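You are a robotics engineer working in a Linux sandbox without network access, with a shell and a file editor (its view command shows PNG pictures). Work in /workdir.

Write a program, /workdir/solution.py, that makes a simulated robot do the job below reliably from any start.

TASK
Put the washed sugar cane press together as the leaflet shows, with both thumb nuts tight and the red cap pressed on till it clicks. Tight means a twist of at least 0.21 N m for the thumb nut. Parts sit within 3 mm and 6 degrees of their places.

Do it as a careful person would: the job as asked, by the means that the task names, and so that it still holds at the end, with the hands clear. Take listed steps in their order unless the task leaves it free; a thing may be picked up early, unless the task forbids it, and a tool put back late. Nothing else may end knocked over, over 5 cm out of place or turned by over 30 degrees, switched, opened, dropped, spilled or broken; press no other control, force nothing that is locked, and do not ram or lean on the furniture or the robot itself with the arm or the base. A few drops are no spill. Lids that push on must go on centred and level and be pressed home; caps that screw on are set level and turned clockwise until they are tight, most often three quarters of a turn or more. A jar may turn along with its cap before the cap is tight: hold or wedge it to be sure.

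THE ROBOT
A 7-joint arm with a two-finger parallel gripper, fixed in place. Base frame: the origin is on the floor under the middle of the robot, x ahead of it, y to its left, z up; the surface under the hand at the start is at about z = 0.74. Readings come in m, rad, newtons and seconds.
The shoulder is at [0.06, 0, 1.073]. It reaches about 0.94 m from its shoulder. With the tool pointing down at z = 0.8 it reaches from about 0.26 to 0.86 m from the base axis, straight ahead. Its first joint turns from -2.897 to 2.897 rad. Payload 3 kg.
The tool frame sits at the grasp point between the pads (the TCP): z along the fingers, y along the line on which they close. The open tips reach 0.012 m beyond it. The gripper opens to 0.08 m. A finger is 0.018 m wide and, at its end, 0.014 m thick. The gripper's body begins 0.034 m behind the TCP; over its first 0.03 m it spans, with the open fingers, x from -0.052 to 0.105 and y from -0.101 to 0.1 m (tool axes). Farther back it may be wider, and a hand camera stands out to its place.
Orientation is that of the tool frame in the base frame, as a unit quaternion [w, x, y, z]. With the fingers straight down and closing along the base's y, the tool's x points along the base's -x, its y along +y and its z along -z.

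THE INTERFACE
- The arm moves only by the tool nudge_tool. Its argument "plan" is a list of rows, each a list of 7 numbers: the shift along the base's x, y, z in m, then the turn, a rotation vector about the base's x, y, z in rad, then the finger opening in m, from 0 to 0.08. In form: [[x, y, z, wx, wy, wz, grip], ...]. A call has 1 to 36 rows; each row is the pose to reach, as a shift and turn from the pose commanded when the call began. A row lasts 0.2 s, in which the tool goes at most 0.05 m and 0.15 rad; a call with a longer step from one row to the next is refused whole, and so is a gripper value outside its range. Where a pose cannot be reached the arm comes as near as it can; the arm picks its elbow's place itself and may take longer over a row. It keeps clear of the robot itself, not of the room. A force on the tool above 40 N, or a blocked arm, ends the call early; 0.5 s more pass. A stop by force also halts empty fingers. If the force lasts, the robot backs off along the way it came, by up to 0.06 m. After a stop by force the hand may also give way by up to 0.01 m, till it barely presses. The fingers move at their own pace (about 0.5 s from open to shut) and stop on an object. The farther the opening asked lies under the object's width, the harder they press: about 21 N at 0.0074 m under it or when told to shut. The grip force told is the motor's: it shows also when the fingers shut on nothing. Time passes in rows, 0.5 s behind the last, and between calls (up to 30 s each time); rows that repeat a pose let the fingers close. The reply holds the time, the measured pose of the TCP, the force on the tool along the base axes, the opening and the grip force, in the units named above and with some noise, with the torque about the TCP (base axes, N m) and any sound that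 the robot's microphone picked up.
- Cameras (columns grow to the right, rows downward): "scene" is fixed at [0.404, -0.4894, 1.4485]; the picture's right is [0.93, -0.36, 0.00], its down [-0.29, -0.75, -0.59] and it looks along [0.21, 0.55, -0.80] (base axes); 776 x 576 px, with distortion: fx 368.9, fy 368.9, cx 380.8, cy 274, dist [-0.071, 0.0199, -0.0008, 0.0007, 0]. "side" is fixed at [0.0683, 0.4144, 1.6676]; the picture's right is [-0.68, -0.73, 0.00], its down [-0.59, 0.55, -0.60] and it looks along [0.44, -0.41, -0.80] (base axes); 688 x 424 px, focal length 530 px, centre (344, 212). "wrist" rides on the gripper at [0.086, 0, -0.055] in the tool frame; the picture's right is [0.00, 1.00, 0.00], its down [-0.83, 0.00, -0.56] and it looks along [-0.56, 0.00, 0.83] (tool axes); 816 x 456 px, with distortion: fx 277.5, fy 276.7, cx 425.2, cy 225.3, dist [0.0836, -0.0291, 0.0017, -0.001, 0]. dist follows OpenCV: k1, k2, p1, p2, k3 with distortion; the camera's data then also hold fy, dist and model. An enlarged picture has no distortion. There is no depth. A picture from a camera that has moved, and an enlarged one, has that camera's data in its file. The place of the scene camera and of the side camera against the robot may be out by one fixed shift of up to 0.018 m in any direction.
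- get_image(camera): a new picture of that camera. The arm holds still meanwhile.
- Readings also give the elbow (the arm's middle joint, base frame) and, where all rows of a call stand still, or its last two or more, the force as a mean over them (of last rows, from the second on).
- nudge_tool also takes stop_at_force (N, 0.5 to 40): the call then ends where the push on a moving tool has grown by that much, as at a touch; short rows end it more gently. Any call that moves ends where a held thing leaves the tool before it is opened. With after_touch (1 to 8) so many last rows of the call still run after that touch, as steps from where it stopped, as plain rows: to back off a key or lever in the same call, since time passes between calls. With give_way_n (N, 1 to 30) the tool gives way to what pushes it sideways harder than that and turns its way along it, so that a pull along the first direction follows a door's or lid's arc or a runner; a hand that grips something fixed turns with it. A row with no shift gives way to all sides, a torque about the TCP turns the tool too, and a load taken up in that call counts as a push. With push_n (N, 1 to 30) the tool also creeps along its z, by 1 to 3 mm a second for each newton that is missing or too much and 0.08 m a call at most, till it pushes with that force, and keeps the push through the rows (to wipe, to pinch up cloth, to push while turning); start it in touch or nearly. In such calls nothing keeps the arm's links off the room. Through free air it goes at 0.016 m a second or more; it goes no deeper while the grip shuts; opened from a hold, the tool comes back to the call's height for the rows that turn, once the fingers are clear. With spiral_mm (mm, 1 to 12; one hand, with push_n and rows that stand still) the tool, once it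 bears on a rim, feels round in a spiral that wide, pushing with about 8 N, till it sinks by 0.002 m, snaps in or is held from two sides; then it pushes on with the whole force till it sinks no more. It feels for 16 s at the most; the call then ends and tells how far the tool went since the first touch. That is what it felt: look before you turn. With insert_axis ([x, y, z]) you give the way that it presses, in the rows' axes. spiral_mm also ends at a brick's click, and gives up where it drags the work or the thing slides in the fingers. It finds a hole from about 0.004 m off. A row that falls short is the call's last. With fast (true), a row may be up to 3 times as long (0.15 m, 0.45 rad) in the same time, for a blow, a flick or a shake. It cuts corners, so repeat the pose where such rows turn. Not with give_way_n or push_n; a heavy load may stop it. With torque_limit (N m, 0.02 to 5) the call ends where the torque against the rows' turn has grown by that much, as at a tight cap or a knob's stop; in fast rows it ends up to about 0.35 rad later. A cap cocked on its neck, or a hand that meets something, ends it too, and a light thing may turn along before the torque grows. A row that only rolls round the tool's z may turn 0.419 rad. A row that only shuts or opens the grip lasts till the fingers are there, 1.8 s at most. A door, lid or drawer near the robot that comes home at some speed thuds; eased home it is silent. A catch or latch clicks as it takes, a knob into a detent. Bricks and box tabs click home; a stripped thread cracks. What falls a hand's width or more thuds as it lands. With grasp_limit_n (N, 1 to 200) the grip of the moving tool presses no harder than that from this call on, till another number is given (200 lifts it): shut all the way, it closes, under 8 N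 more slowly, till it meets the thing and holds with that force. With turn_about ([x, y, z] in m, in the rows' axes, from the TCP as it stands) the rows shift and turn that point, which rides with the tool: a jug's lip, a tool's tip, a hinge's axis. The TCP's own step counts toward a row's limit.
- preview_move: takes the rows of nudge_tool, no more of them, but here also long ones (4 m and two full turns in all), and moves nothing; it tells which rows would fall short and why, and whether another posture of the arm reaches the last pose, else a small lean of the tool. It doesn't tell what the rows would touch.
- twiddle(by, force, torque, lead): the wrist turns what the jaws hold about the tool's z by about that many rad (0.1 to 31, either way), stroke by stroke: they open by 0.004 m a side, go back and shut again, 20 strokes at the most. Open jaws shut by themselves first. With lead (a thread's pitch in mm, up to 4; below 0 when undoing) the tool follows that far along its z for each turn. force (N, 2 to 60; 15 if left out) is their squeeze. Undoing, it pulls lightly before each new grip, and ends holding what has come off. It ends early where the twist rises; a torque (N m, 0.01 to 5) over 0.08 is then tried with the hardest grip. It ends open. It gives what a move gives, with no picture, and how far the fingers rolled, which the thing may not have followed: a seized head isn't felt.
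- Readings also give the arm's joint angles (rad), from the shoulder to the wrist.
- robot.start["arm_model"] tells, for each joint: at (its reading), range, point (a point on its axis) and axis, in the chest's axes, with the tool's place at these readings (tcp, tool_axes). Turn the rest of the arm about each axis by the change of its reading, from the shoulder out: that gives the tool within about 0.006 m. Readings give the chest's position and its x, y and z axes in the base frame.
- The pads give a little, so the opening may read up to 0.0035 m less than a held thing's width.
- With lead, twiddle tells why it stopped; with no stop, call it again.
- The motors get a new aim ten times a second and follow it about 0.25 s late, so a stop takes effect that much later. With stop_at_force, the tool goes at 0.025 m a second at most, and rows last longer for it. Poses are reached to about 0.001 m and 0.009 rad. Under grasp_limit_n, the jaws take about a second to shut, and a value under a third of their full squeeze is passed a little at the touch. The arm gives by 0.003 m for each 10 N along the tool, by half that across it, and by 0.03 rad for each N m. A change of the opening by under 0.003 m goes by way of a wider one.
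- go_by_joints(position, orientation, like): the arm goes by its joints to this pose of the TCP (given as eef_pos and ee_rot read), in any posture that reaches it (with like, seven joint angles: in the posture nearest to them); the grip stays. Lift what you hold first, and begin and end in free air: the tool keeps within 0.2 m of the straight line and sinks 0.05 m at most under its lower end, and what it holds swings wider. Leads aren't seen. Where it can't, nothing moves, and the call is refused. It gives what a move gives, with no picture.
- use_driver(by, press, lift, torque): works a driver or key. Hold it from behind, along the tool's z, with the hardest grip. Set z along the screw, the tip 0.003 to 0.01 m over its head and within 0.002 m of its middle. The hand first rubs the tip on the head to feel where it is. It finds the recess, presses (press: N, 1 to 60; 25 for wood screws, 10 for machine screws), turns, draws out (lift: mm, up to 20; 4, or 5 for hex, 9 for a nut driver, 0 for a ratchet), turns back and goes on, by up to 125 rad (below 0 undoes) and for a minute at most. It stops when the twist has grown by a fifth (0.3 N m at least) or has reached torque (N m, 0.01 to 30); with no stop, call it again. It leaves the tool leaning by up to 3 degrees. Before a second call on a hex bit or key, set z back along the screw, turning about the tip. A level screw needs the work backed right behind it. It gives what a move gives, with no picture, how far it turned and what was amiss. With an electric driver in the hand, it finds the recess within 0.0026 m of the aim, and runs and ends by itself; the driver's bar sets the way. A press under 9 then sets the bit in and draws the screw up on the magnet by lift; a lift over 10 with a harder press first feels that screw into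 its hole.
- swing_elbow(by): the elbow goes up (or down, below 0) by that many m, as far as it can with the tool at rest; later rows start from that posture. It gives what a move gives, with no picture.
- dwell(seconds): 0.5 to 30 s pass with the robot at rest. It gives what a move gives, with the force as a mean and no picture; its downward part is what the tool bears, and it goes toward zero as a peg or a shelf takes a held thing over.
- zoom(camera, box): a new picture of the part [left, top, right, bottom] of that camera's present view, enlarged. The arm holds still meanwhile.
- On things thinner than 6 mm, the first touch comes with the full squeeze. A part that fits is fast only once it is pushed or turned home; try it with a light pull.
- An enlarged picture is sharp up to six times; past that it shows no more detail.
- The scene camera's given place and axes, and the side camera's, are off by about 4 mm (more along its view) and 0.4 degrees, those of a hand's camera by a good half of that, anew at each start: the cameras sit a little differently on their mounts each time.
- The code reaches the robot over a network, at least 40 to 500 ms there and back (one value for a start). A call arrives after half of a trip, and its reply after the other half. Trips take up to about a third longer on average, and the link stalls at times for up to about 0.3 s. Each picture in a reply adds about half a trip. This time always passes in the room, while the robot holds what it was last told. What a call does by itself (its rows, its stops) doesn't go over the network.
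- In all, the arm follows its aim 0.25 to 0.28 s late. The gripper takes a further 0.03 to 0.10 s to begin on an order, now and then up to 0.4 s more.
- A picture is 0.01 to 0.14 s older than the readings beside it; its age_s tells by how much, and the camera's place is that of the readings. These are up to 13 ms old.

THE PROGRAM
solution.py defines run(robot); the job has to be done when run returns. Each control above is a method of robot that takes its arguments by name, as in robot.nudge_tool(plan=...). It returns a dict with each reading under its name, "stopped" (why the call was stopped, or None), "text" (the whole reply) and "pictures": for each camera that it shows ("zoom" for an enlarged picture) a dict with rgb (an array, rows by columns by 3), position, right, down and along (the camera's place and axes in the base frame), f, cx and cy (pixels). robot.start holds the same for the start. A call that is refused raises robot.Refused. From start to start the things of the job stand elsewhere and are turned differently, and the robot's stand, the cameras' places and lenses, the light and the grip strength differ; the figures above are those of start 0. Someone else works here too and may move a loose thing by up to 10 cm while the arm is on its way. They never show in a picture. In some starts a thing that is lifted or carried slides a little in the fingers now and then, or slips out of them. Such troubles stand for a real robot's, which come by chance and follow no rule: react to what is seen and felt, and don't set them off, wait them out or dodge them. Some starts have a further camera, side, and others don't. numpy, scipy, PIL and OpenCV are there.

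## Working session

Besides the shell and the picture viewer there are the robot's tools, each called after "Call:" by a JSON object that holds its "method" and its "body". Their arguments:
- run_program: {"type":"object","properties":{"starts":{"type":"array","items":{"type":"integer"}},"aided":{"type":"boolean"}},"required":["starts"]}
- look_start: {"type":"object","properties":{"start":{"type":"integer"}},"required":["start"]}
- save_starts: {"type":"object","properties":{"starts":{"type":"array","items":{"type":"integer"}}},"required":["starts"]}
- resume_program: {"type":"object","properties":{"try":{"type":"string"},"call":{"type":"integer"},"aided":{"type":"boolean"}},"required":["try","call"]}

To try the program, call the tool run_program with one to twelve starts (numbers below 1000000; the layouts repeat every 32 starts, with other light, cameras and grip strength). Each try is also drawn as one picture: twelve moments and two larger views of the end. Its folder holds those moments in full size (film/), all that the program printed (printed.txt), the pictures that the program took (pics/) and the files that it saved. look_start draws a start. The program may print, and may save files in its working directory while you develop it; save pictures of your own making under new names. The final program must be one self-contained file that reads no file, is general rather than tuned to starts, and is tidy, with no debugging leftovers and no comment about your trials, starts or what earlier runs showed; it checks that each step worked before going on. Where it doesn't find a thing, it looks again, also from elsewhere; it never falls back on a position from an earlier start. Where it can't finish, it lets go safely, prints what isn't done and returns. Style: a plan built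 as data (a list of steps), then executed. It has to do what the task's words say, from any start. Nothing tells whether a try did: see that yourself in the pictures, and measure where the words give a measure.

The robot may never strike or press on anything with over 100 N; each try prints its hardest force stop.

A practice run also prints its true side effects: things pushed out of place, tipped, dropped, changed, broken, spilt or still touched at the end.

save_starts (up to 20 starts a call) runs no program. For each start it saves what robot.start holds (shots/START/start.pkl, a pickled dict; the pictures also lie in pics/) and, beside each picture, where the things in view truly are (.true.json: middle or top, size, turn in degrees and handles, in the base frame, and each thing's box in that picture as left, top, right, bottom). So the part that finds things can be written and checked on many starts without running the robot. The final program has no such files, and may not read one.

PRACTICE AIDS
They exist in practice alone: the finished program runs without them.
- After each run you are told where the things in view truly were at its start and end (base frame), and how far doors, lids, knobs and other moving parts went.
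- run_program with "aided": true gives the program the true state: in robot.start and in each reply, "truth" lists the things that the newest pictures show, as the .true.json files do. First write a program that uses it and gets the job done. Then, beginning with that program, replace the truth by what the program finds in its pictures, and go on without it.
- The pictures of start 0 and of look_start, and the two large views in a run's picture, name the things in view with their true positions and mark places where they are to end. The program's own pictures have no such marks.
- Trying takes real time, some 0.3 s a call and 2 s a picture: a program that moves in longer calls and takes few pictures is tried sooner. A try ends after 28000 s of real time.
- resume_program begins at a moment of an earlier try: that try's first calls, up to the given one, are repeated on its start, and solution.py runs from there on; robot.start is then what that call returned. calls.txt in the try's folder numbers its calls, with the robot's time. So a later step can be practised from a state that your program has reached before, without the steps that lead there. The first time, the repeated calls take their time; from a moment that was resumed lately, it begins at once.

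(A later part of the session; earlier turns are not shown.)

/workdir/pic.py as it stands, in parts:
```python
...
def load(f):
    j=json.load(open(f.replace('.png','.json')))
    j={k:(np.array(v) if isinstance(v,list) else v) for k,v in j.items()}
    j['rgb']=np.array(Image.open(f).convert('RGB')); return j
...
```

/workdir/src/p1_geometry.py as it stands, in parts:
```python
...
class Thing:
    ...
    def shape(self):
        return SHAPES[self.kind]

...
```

View /workdir/tmp/s.png

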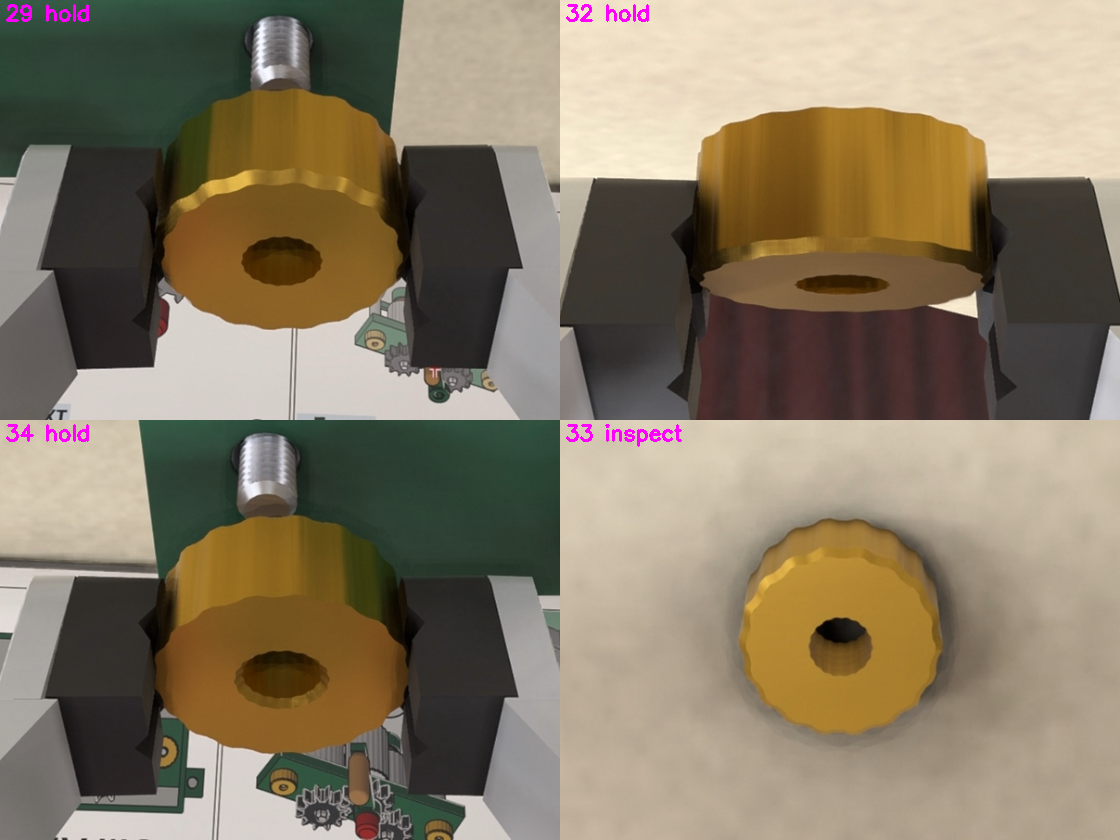

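```bash
cd /workdir && for s in 68 70; do echo == $s; sed -n '/STEP 10/,/STEP 13/p' runs/018_start$s/log.txt | grep "hunt\|fit\|grip\|TROUBLE\|STEP\|left the\|height\|askew" | sed -E 's/F[-0-9].*q[-0-9.,]*//; s/\) gear .*//' | cut -c1-165; done
```

```text
== 68
STEP 10 gear (-16.1, 0.0) after call 194 real 740
  fit31 shaft 0.91 d [0.38, -0.24, -0.95] rot [0.0, 0.0, 4.9] 
 grip gear (776.9 83.4 14.0 roll 41.5 lean 0.0,-0.0) [0.0, 0.0, 14.0] 71 1.02 False
  fit32 inspect 0.82 d [-0.28, 0.74, 0.0] rot [0.0, 0.0, 30.3] (776.6 84.1 0.0 yaw 63.4 tilt 0.0)
 grip gear (776.6 84.1 14.0 roll 41.7 lean 0.0,-0.0) [0.0, 0.0, 14.0] 71 1.02 False
 askew 4.9
   #203 t693 nu 18 (550.8 290.8 208.7 roll -53.1 lean -0.1,-0.3) w0.0 G29  stopped in row 16: the held thing left the tool
TROUBLE the gear slipped out of the fingers
  hunt1 gear 0.06 (464.4 384.3 110.9 yaw 57.9 tilt 72.2
  fit33 shaft 0.91 d [-0.05, -0.5, 0.25] rot [0.0, 0.0, 5.1] 
  hunt2 gear 0.56 (605.2 -30.6 1.2 yaw 44.2 tilt 1.0
 grip gear (605.2 -30.4 14.0 roll 32.4 lean -0.0,-0.0) [0.0, 0.0, 14.0] 71 1.02 False
TROUBLE the fingers did not close on the gear
  hunt3 gear 0.22 (511.0 250.0 90.7 yaw 39.3 tilt 75.4
  fit34 shaft 0.89 d [0.58, -0.16, -0.94] rot [0.0, 0.0, 5.2] 
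  hunt4 gear 0.57 (804.2 46.7 1.0 yaw 66.5 tilt 0.9
 grip gear (804.2 46.8 14.0 roll 47.9 lean -0.0,-0.0) [0.0, 0.0, 14.0] 71 1.02 False
 askew -24.81
  fit35 hold 0.71 d [1.03, 0.04, -1.27] rot [0.0, -0.0, -0.1] 
 height 159.42 147.3
 height 159.22 147.3
 height 159.22 147.3
 height 158.83 147.3
 height 158.82 147.3
TROUBLE the gear did not go in
  fit36 hold 0.74 d [1.54, 0.05, -0.85] rot [0.0, 0.1, 0.2] 
  hunt5 gear 0.07 (464.3 384.2 111.1 yaw 57.0 tilt 73.6
  fit37 shaft 0.88 d [0.18, 0.22, -0.91] rot [0.0, 0.0, 4.4] 
  hunt6 gear 0.65 (447.4 148.9 1.5 yaw 45.1 tilt 0.5
 grip gear (447.4 148.9 14.0 roll 9.1 lean 0.0,-0.0) [0.0, 0.0, 14.0] 71 1.02 False
 askew -25.59
   #355 t1084 nu 15 (477.8 199.9 127.9 roll 26.4 lean -0.1,-0.0) w0.0 G24  stopped in row 7: the held thing left the tool
TROUBLE the gear slipped out of the fingers
  hunt7 gear 0.23 (511.6 249.0 91.8 yaw 86.8 tilt 75.2
  fit38 shaft 0.91 d [0.22, 0.47, -0.77] rot [0.0, 0.0, 4.3] 
  hunt8 gear 0.69 (447.6 155.0 0.4 yaw 48.2 tilt 0.7
 grip gear (447.5 155.0 14.0 roll 11.4 lean -0.0,-0.0) [0.0, 0.0, 14.0] 71 1.03 False
 askew 4.29
  fit39 hold 0.88 d [1.14, 0.11, -1.06] rot [0.0, 0.2, -0.1] 
 height 147.27 147.3
 height 133.47 133
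  fit40 check 0.85 d [0.01, 0.0, 1.04] rot [-0.0, -0.5, 0.2] 
STEP 11 gear (16.3, 36.0) after call 415 real 1306
  fit41 shaft 0.95 d [0.9, 0.05, -0.8] rot [0.0, 0.0, 19.8] 
  hunt9 gear 0.65 (697.4 -27.1 0.9 yaw 66.5 tilt 1.4
 grip gear (697.2 -27.0 14.0 roll 83.9 lean -0.0,-0.0) [0.0, 0.0, 14.0] 71 1.03 False
 askew 28.81
  fit42 hold 0.88 d [0.92, 0.03, -1.26] rot [0.0, 0.2, 0.3] 
 height 147.51 147.3
 height 133.61 133
  fit43 check 0.86 d [0.1, -0.04, -0.18] rot [-0.1, 0.3, 0.3] 
STEP 12 gear (16.3, -36.0) after call 440 real 1354
  fit44 shaft 0.97 d [0.57, 0.31, -0.58] rot [0.0, 0.0, 2.9] 
  hunt10 gear 0.66 (727.8 -109.6 1.1 yaw 55.6 tilt 0.2
 grip gear (727.8 -109.6 14.0 roll 50.0 lean -0.0,0.0) [0.0, 0.0, 14.0] 71 1.02 False
 askew -6.14
  fit45 hold 0.83 d [0.36, 0.05, 4.14] rot [-0.0, 0.4, 0.1] 
 height 145.87 147.3
 height 133.27 133
  fit46 check 0.86 d [-0.66, 0.75, -1.01] rot [0.2, 0.3, 0.0] 
STEP 13 crank (-16.1, 0.0) after call 469 real 1408
== 70
STEP 10 gear (-16.1, 0.0) after call 254 real 935
  fit33 shaft 0.91 d [-0.15, 0.09, -0.99] rot [0.0, 0.0, 4.1] 
 grip gear (695.5 -96.4 14.0 roll 76.1 lean 0.0,-0.0) [0.0, 0.0, 14.0] 71 1.02 False
  fit34 inspect 0.76 d [1.31, 0.31, 0.0] rot [0.0, 0.0, -0.4] (696.8 -96.1 0.0 yaw -7.9 tilt 0.0)
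 grip gear (696.8 -96.1 14.0 roll 75.7 lean 0.0,-0.0) [0.0, 0.0, 14.0] 71 1.02 False
 askew 4.14
  fit35 hold 0.86 d [1.73, -0.1, -0.54] rot [-0.0, 0.4, -0.1] 
 height 147.11 147.3
 height 132.4 133
  fit36 check 0.84 d [-0.89, -0.37, 0.23] rot [-0.0, 0.3, -0.2] 
STEP 11 gear (16.3, 36.0) after call 274 real 979
  fit37 shaft 0.95 d [0.11, -0.19, -1.04] rot [0.0, 0.0, 8.8] 
 grip gear (517.2 -306.7 14.0 roll 32.1 lean 0.0,-0.0) [0.0, 0.0, 14.0] 71 1.02 False
  fit38 inspect 0.84 d [0.7, -0.37, 0.0] rot [0.0, 0.0, -0.0] (517.9 -307.1 0.0 yaw 13.2 tilt 0.0)
 grip gear (517.9 -307.1 14.0 roll 32.1 lean 0.0,-0.0) [0.0, 0.0, 14.0] 71 1.02 False
 askew -12.21
  fit39 hold 0.80 d [1.29, -0.09, -0.41] rot [-0.0, 0.3, -0.0] 
 height 148.97 147.3
 height 132.47 133
  fit40 check 0.81 d [0.19, 0.9, -0.72] rot [0.1, 0.2, -0.3] 
STEP 12 gear (16.3, -36.0) after call 294 real 1023
  fit41 shaft 0.94 d [0.54, -0.04, -1.04] rot [0.0, 0.0, -9.5] 
 grip gear (822.4 -254.5 16.9 roll 27.7 lean 7.0,-13.3) [-0.75, -0.2, 16.9] 71 3.72 (720.7 -230.1 0.0 yaw -35.0 tilt 0.0)
  fit42 inspect 0.85 d [1.19, -0.93, 0.0] rot [0.0, 0.0, -30.5] (824.4 -255.3 0.0 yaw -36.2 tilt 0.0)
 grip gear (823.6 -255.5 16.9 roll 27.3 lean 6.9,-13.3) [-0.55, -0.55, 16.9] 71 3.79 (720.7 -230.1 0.0 yaw -65.0 tilt 0.0)
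  fit43 hold 0.85 d [2.04, -0.09, -1.05] rot [0.0, 0.3, -0.0] 
 grip gear (719.7 -230.3 14.0 roll 59.3 lean 0.0,-0.0) [0.0, 0.0, 14.0] 71 1.02 False
  fit44 inspect 0.81 d [-0.66, 0.2, 0.0] rot [0.0, 0.0, 0.3] (719.1 -230.1 0.0 yaw -64.6 tilt 0.0)
 grip gear (719.1 -230.1 14.0 roll 59.6 lean 0.0,-0.0) [0.0, 0.0, 14.0] 71 1.02 False
 askew -18.54
   #316 t1002 nu 17 (628.2 89.3 191.5 roll 85.5 lean -0.3,-0.1) w0.1 G31  heard: thud | stopped in row 16: the held thing left the tool
TROUBLE the gear slipped out of the fingers
  hunt3 gear 0.29 (663.9 136.8 26.0 yaw -14.6 tilt 73.8
  fit45 shaft 0.95 d [0.53, -0.19, -1.15] rot [0.0, 0.0, -9.5] 
  hunt4 gear 0.49 (656.6 -15.2 4.7 yaw 0.5 tilt 11.4
 grip gear (657.5 -17.8 18.4 roll 106.9 lean 10.8,3.7) [0.0, 0.0, 14.0] 71 6.18 False
 askew -18.47
  fit46 hold 0.74 d [0.7, 0.01, 0.53] rot [0.1, 2.7, -0.5] 
 height 151.92 147.3
 height 151.12 147.3
 height 150.23 147.3
 height 149.92 133
 height 147.31 133
 height 148.32 133
 height 150.31 133
TROUBLE the gear did not go in
  fit47 hold 0.72 d [0.27, -0.12, -0.34] rot [0.1, 2.8, -0.1] 
  hunt5 gear 0.30 (658.7 144.2 45.6 yaw 8.9 tilt 75.5
  fit48 shaft 0.95 d [-0.27, -0.48, -0.19] rot [0.0, 0.0, -25.3] 
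  hunt6 gear 0.57 (721.8 -30.2 0.8 yaw 15.0 tilt 1.5
 grip gear (721.8 -30.0 14.0 roll 2.6 lean -0.0,-0.0) [0.0, 0.0, 14.0] 71 1.03 False
 askew 25.72
  fit49 hold 0.76 d [1.5, -0.03, -1.0] rot [-0.1, 0.3, -0.2] 
 height 151.93 147.3
 height 151.93 147.3
 height 150.93 147.3
 height 151.42 147.3
 height 150.54 147.3
 height 134.54 133
  fit50 check 0.83 d [-0.38, -1.53, 0.82] rot [0.5, -0.3, 29.8] 
STEP 13 crank (-16.1, 0.0) after call 460 real 1604
```

```bash
cd /workdir && cat > fitpics.py <<'E'
import pickle,cv2,numpy as np,sys
out=[]
for a in sys.argv[2:]:
    r,n=a.split(':'); n=int(n)
    d=pickle.load(open('runs/%s/fit%03d.pkl'%(r,n),'rb')); im=cv2.imdecode(d['rgb'],1)[...,::-1]
    im=(255*(im/255.)**float(sys.argv[1])).astype(np.uint8)
    h,w=im.shape[:2]; im=im[:,max(0,w//2-h*2//3):w//2+h*2//3]; im=cv2.resize(im,(480,360),interpolation=cv2.INTER_AREA); im=np.ascontiguousarray(im); cv2.putText(im,'%s %s'%(a,d['name']),(5,20),0,0.6,(255,0,255),2); out.append(im)
while len(out)%3: out.append(0*out[0])
cv2.imwrite('tmp/s.png',np.vstack([np.hstack(out[i:i+3]) for i in range(0,len(out),3)]))
E
python3 fitpics.py 0.55 018_start68:35 018_start68:39 018_start68:42 018_start68:45 018_start70:46 018_start70:49
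```

```text
(no output)
```

View /workdir/tmp/s.png

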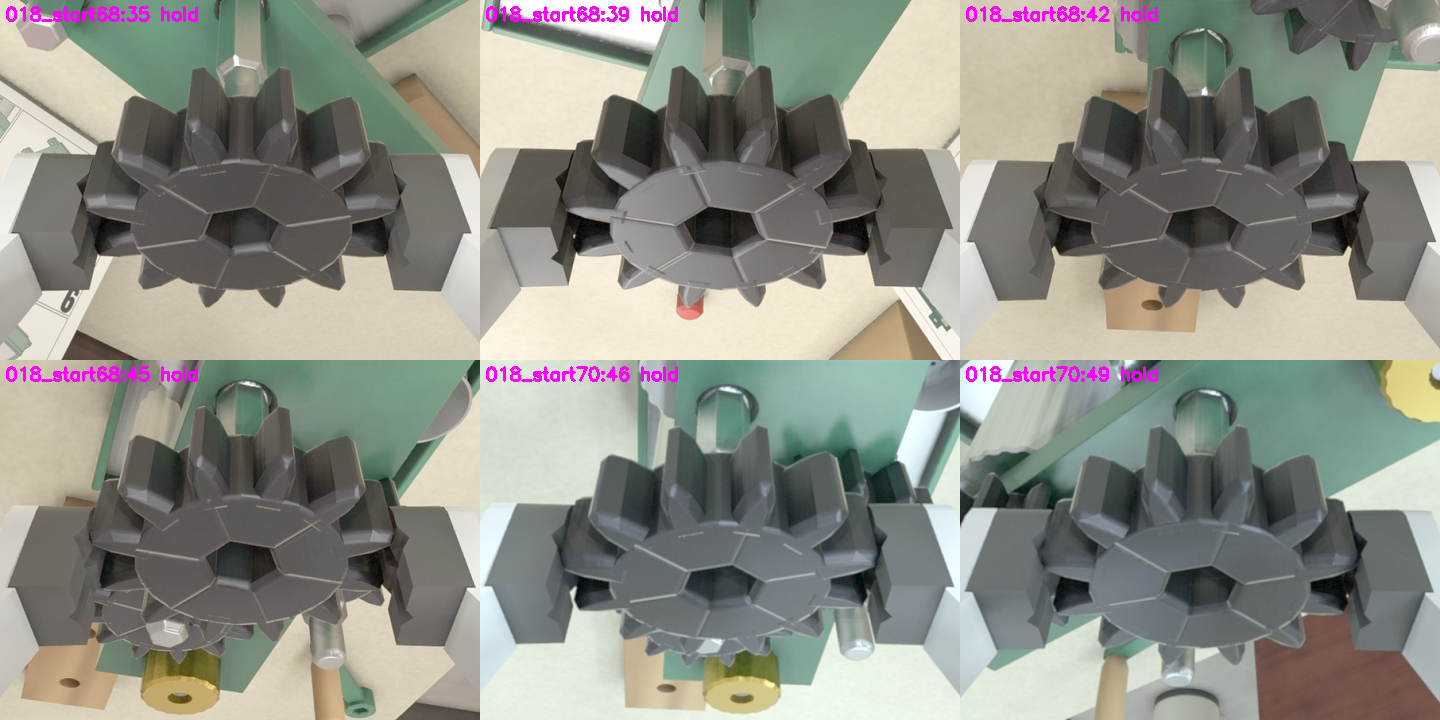

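```bash
cd /workdir && wc -l src/*.py
```

```text
   69 src/dev.py
  359 src/p1_geometry.py
  211 src/p2_vision.py
  218 src/p3_detect.py
  179 src/p4_arm.py
  274 src/p5_plan.py
  560 src/p6_job.py
 1870 total
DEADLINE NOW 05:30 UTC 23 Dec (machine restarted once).
72: after a real slip the nut slid down the stud to 133.6 without catching the thread (normal catch at 140.5-140.9) -> spins for ever. Suspect it fell upside down; check.
```

```bash
cd /workdir && cat src/p1_geometry.py
```

```text
"""Put the sugar cane press together as its leaflet shows.

The job is the list PLAN. Every part is found with the hand camera, measured again in the
fingers, set in its seat under force control and checked there before the next one is taken.

Lengths are in mm and angles in rad; z counts from the table top. A pose is a 4 x 4 matrix.
"""
from collections import Counter
from contextlib import contextmanager, suppress
from dataclasses import dataclass, field
from functools import cache, cached_property, reduce
from itertools import islice, product

import cv2
import numpy as np
from numpy.linalg import inv, norm
from scipy.spatial import KDTree
from scipy.spatial.transform import Rotation

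DEG = np.pi / 180
TABLE = np.array([0.0, 0.0, 740.0])
SHOULDER = np.array([60.0, 0.0, 333.0])


class Trouble(Exception):
    """A step went wrong in a way that another attempt may mend."""


# ---------------------------------------------------------------- poses

def pose(place=(0, 0, 0), axes=None):
    matrix = np.eye(4)
    matrix[:3, 3] = place
    if axes is not None:
        matrix[:3, :3] = axes
    return matrix


def shift(x=0.0, y=0.0, z=0.0):
    return pose((x, y, z))


def turn(x=0.0, y=0.0, z=0.0):
    return pose(axes=cv2.Rodrigues(np.array([x, y, z], float))[0])


def twist(six):
    return shift(*six[:3]) @ turn(*six[3:])


def upright(x, y, yaw=0.0, z=0.0):
    return shift(x, y, z) @ turn(z=yaw)


def above(place, height):
    return shift(z=height) @ place


def carry(matrix, points):
    """The points, moved by one pose or by each of a stack of poses."""
    return points @ np.swapaxes(matrix[..., :3, :3], -1, -2) + matrix[..., None, :3, 3]


def turn_between(start, end):
    return Rotation.from_matrix(end[:3, :3] @ start[:3, :3].T).as_rotvec()


def heading(vector):
    return np.arctan2(vector[1], vector[0])


def wrap(angle, period=2 * np.pi):
    return (angle + period / 2) % period - period / 2


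def tilt(matrix):
    return np.arccos(np.clip(matrix[2, 2], -1, 1))


def apart(one, other):
    """The distance of two poses in plan view."""
    return norm(one[:2, 3] - other[:2, 3])


def unit(vectors):
    return vectors / (norm(vectors, axis=-1, keepdims=True) + 1e-12)


# ---------------------------------------------------------------- shapes

def line(start, end, step=1.5):
    """Points along an edge, each followed by the edge's direction."""
    start, end = np.array(start, float), np.array(end, float)
    count = max(1, round(norm(end - start) / step))
    points = start + np.outer((np.arange(count) + 0.5) / count, end - start)
    return np.hstack([points, np.tile(unit(end - start), (count, 1))])


def loop(corners, z, step=1.5):
    corners = [(x, y, z) for x, y in corners]
    return np.vstack([line(a, b, step) for a, b in zip(corners, corners[1:] + corners[:1])])


def ring(radius, z, x=0.0, y=0.0):
    angle = np.linspace(0, 2 * np.pi, int(np.clip(4 * radius, 24, 72)), endpoint=False)
    cos, sin = np.cos(angle), np.sin(angle)
    return np.column_stack([x + radius * cos, y + radius * sin, z + 0 * cos, -sin, cos, 0 * cos])


def rectangle(x0, x1, y0, y1):
    return [(x0, y0), (x1, y0), (x1, y1), (x0, y1)]


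def hexagon(flats, phase=0.0):
    angles = phase + np.arange(6) * 60 * DEG
    return [(flats / 3 ** 0.5 * np.cos(a), flats / 3 ** 0.5 * np.sin(a)) for a in angles]


def teeth(flank, z):
    """The flanks and tips of the twelve teeth of a gear, from the corners of one flank."""
    corners = [(x, y, z) for x, y in flank] + [(x, -y, z) for x, y in flank[::-1]]
    tooth = np.vstack([line(a, b, 2) for a, b in zip(corners, corners[1:])])
    return np.vstack([(tooth.reshape(-1, 3) @ turn(z=k * 30 * DEG)[:3, :3]).reshape(-1, 6)
                      for k in range(12)])


def rod(radius, bottom, top, x=0.0, y=0.0):
    """A solid is (x, y, half length, half width, rounding radius, bottom, top)."""
    return (x, y, 0, 0, radius, bottom, top)


def slab(x0, x1, y0, y1, bottom, top):
    return ((x0 + x1) / 2, (y0 + y1) / 2, (x1 - x0) / 2, (y1 - y0) / 2, 0, bottom, top)


def beside(solid, x, y):
    """How far points lie outside a solid's outline in plan view (below 0: inside)."""
    u, v = abs(x - solid[0]) - solid[2], abs(y - solid[1]) - solid[3]
    return np.hypot(np.maximum(u, 0), np.maximum(v, 0)) + np.minimum(np.maximum(u, v), 0) - solid[4]


def outside(solid, points):
    """How far points lie outside a solid (below 0: inside)."""
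    u = beside(solid, points[..., 0], points[..., 1])
    v = np.maximum(solid[5] - points[..., 2], points[..., 2] - solid[6])
    return np.hypot(np.maximum(u, 0), np.maximum(v, 0)) + np.minimum(np.maximum(u, v), 0)


def lowest(solids, place):
    """The height of the lowest corner of these solids."""
    x, y, long, wide, radius, bottom, top = np.array(solids).T
    up = place[2, :3]
    return place[2, 3] + np.min(x * up[0] + y * up[1] - long * abs(up[0]) - wide * abs(up[1])
                                - radius * norm(up[:2]) + np.minimum(bottom * up[2], top * up[2]))


def surface(solid):
    """Points spread over a solid's faces."""
    x, y, long, wide, radius, bottom, top = solid
    step = max(4.5, max(long, wide) / 14)
    axes = [np.linspace(-half, half, int(2 * half / step) + 2)
            for half in (long + radius, wide + radius, (top - bottom) / 2)]
    cube = np.stack(np.meshgrid(*axes, indexing="ij"), axis=-1)
    shell = np.ones(cube.shape[:3], bool)
    shell[1:-1, 1:-1, 1:-1] = False
    points = cube[shell]
    if radius:
        points[:, :2] = unit(points[:, :2]) * abs(points[:, :2]).max(axis=1, keepdims=True)
    return points + (x, y, (top + bottom) / 2)


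def hidden(points, eye, solids, skin):
    """Which points the solids, made thinner by skin, hide from the eye."""
    steps = np.cumsum(np.linspace(0.8, 6, 24))
    rays = points[:, None] + unit(eye - points)[:, None] * steps[:, None]
    covered = np.zeros(len(points), bool)
    for solid in solids:
        level = (rays[..., 2] > solid[5] + skin / 3) & (rays[..., 2] < solid[6] - skin)
        covered |= (level & (beside(solid, rays[..., 0], rays[..., 1]) < -skin)).any(axis=1)
    return covered


@dataclass
class Shape:
    """What a kind of thing looks like, how much room it takes and how it is gripped."""
    solids: list
    edges: list = field(default_factory=list)
    smooth: tuple = ()        # the solids whose round sides show as outlines
    period: float = 0.0       # the turn after which it looks the same; 0 if it is round
    swing: float = np.pi      # how far it may be turned against the press
    tint: str = "steel"
    level: float = 10.0       # the height at which it shows that tint best
    rests: tuple = (np.eye(4),)               # the usual ways for it to lie on the table, upright first
    topple: float = 180.0     # how far from these it may come to lie after a fall, in degrees
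    steady: float = 15.0      # the tilt from which it still falls back on its foot, in degrees
    stations: tuple = ()      # where it is gripped: the grasp point and the width there, the usual one first
    spins: tuple = tuple(range(0, 360, 10))   # the hand's headings that suit it, in degrees

    @cached_property
    def height(self):
        return max(solid[6] for solid in self.solids)

    @cached_property
    def round(self):
        return self.period < 1

    @cached_property
    def cloud(self):
        return np.vstack([surface(solid) for solid in self.solids])

    @cached_property
    def middle(self):
        return (self.cloud.min(axis=0) + self.cloud.max(axis=0)) / 2

    @cached_property
    def size(self):
        return norm(self.cloud - self.middle, axis=1).max()

    @cached_property
    def core(self):
        """The part of it that a close look takes in."""
        return self.cloud[abs(self.cloud[:, 0]) < 45]

    def outline(self, eye):
        """The edges in sight of an eye, all in the thing's own frame."""
        found = list(self.edges)
        for x, y, _, _, radius, bottom, top in (self.solids[i] for i in self.smooth):
            away = eye[:2] - (x, y)
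            if norm(away) > 2 * radius:
                for side in (1, -1):
                    angle = heading(away) + side * np.arccos(radius / norm(away))
                    foot = (x + radius * np.cos(angle), y + radius * np.sin(angle))
                    found.append(line((*foot, bottom + 1), (*foot, top - 1)))
        found = np.vstack(found)
        return found[~hidden(found[:, :3], eye, self.solids, 1.1)]


def come_to_rest(shape, place, floor=0.0):
    """Where a thing that is a little tilted comes to stand or lie."""
    axis, middle = place[:3, 2], place @ shift(*shape.middle)
    level = unit(axis * ((0, 0, 1) if abs(axis[2]) > 0.7 else (1, 1, 0)))
    place = pose(middle[:3, 3], turn(*np.cross(axis, level))[:3, :3] @ place[:3, :3]) @ shift(*-shape.middle)
    return above(place, floor - lowest(shape.solids, place))


def block(long, wide, high, **more):
    corners = rectangle(-long / 2, long / 2, -wide / 2, wide / 2)
    edges = [loop(corners, 0, 8), loop(corners, high, 8), *(line((*at, 0), (*at, high), 8) for at in corners)]
    return Shape([slab(-long / 2, long / 2, -wide / 2, wide / 2, 0, high)], edges, period=180 * DEG, **more)


def fingers(opening):
    """The hand is described in the tool's frame."""
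    half = opening / 2
    return [slab(-wide, wide, *sorted((side * half, side * (half + thick))), back, tip) for side in (1, -1)
            for wide, thick, back, tip in ((9, 14, -5, 12), (9.5, 16.5, -9, -5), (10, 19.5, -14, -9), (10.5, 26, -34, -14))]


MOUNT = pose((85.65, 0, -54.55), np.array([[0, 1, 0], [-0.8269, 0, -0.5623], [-0.5623, 0, 0.8269]]).T)
PALM = [slab(-23, 23, -102, 101, -50, -34), slab(-32, 32, -103, 103, -105, -50), slab(-52, -30, -19, 19, -97, -42),
        slab(66, 112, -15, 15, -86, -45), slab(30, 66, -15, 15, -105, -66), rod(52, -250, -105)]


def hex_shaft(top):
    return [loop(hexagon(9.0), top, 0.8), loop(hexagon(11.0), top - 1, 0.8),
            *(line((x, y, 87), (x, y, top - 2), 2) for x, y in hexagon(11.0))]


FRONT, LEFT, RIGHT = (-16.1, 0.0), (16.3, 36.0), (16.3, -36.0)
SOCKETS = (FRONT, LEFT, RIGHT)
POSTS = ((0.0, 88.0), (0.0, -88.0))
DRAIN = (-70.0, 0.0)
TRAY = (-99.5, 48.5, -109.5, 109.5)
FLOOR = 40.0
ROLLER_SOLIDS = [rod(7, 0, 18.5), rod(22.3, 18.5, 73.5), rod(7, 73.5, 85.5)]
ROLLER_EDGES = [ring(6.5, 0.5), ring(22, 19), ring(21.8, 73.3)]
BARREL = ((0, 0, 48, 45), (0, 0, 65, 45), (0, 0, 32, 45))
ROLLER_RESTS = (np.eye(4), shift(-46, 0, 22.3) @ turn(y=90 * DEG))

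SHAPES = {
    "press": Shape(
        [slab(*TRAY, 0, FLOOR), rod(23, 40, 51, *DRAIN), slab(-124, -99, -6, 6, 0, 38),
         *(slab(x - 2.5, x + 2.5, *TRAY[2:], 40, 47) for x in (-97, 46)),
         *(slab(*TRAY[:2], y - 2.5, y + 2.5, 40, 47) for y in (-107, 107)),
         slab(-90, -66, -129, 129, 0, 9), slab(16, 40, -129, 129, 0, 9),
         *(rod(16, 40, 56, *at) for at in SOCKETS), *(rod(8, 40, 121, *at) for at in POSTS),
         *(rod(4, 121, 142.5, *at) for at in POSTS)],
        [*(ring(radius, 56.5, *at) for at in SOCKETS for radius in (11.2, 15.0)),
         ring(18.3, 51.5, *DRAIN), ring(21.9, 51.5, *DRAIN)], period=360 * DEG),
    "leaflet": Shape(
        [slab(0, 306, -210, 210, -4, 0)], [loop(rectangle(0, 306, -210, 210), 0, 8)],
        period=360 * DEG, swing=36 * DEG, level=0, rests=(turn(y=-60 * DEG),)),
    "carton": block(130, 200, 170, tint="gold", level=0),
    "holder": block(70, 240, 21, tint="gold", level=18),
    "strainer": Shape(
        [rod(17, 0, 9), rod(20.9, 9, 22.3)], [ring(20.9, 22.3), ring(19.65, 22.3), ring(20.9, 9), ring(17, 0)],
        smooth=(0, 1), level=18, stations=((0, 0, 24.5, 42), (0, 0, 17, 42), (0, 0, 11, 42))),
    "bushing": Shape(
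        [rod(9.8, 0, 14), rod(14, 14, 22)],
        [ring(14, 22), ring(8.25, 22), ring(14, 14), ring(9.8, 1), ring(7.25, 0)],
        smooth=(0, 1), tint="gold", level=17, stations=((0, 0, 27.5, 28), (0, 0, 17, 28), (0, 0, 3, 19.6))),
    "short roller": Shape(
        [*ROLLER_SOLIDS, rod(6.2, 85.5, 107)], [*ROLLER_EDGES, ring(5.3, 106.6)], smooth=(0, 1, 2, 3),
        level=70, rests=ROLLER_RESTS, steady=0, stations=((0, 0, 99, 11), *BARREL)),
    "long roller": Shape(
        [*ROLLER_SOLIDS, rod(6.2, 85.5, 115), rod(4, 115, 125)], [*ROLLER_EDGES, ring(3.5, 124.6)],
        smooth=(0, 1, 2, 3, 4), level=70, rests=ROLLER_RESTS, steady=0, stations=((0, 0, 102, 11), *BARREL)),
    "short shaft": Shape([rod(6.2, 85.5, 107)], hex_shaft(107), period=60 * DEG),
    "long shaft": Shape([rod(6.2, 85.5, 115), rod(4.6, 115, 125)],
                        [*hex_shaft(115), ring(3.5, 124.6)], period=60 * DEG),
    "plate": Shape(
        [slab(-29, 29, -105, 105, 0, 12)],
        [loop(rectangle(-29, 29, -105, 105), 12, 4), *(ring(7.62, 12, *at) for at in SOCKETS),
         *(ring(4.72, 12, *at) for at in POSTS)],
        period=360 * DEG, tint="green", topple=26, steady=0,
        stations=tuple((0, y, 17, 58) for y in (0, 15, -15, 30, -30)), spins=(90, 270)),
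    "nut": Shape(
        [rod(14, 0, 12)], [ring(13.35, 12), ring(14.05, 11.2), ring(4.35, 12), ring(13.9, 0.5)],
        smooth=(0,), tint="gold", topple=90, stations=((0, 0, 14, 28), (0, 0, 6, 28))),
    "gear": Shape(
        [rod(27.3, 0, 14)],
        [teeth([(19, 2.4), (22.7, 2.2), (26.9, 0.85)], 13.3), teeth([(19, 1.6), (22.7, 1.4), (25.9, 0.3)], 14),
         loop(hexagon(11.7), 13, 1), loop(hexagon(13.7), 14, 1)],
        period=30 * DEG, tint="dark", topple=70, stations=((0, 0, 14, 53),), spins=tuple(range(15, 360, 30))),
    "crank": Shape(
        [rod(14, 0, 14), slab(12, 104, -8, 8, 0, 8), rod(11, 8, 62, x=96)],
        [ring(13.45, 14), ring(14.25, 13.2), loop(hexagon(11.9, 30 * DEG), 13, 1), loop(hexagon(13.9, 30 * DEG), 14, 1),
         line((16, 8, 7.5), (84, 8, 7.5), 2), line((16, -8, 7.5), (84, -8, 7.5), 2)],
        smooth=(2,), period=360 * DEG, tint="green", topple=20, steady=10,
        rests=(np.eye(4), shift(z=14) @ turn(x=90 * DEG), shift(z=14) @ turn(x=-90 * DEG)),
        stations=((0, 0, 14, 28), (96, 0, 45, 21)), spins=(0, 10, -10, 20, -20, 160, 200, 90, 270)),
    "cap": Shape(
        [rod(11.9, 0, 16.3)], [ring(8.9, 16.3), ring(11.9, 13.3), ring(11.9, 0), ring(4, 0)],
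        smooth=(0,), tint="red", stations=((0, 0, 14, 24), (0, 0, 8, 24), (0, 0, 3, 24))),
}


@dataclass(eq=False)
class Thing:
    kind: str
    place: np.ndarray
    fixed: bool = False       # the press, and every part once it sits in its seat
    measured: bool = False    # seen from near by since it last moved

    @property
    def shape(self):
        return SHAPES[self.kind]

    @property
    def cloud(self):
        return carry(self.place, self.shape.cloud)

    @property
    def middle(self):
        return carry(self.place, self.shape.middle[None])[0]

    def distance(self, points):
        local = carry(inv(self.place), points)
        return np.min([outside(solid, local) for solid in self.shape.solids], axis=0)
```

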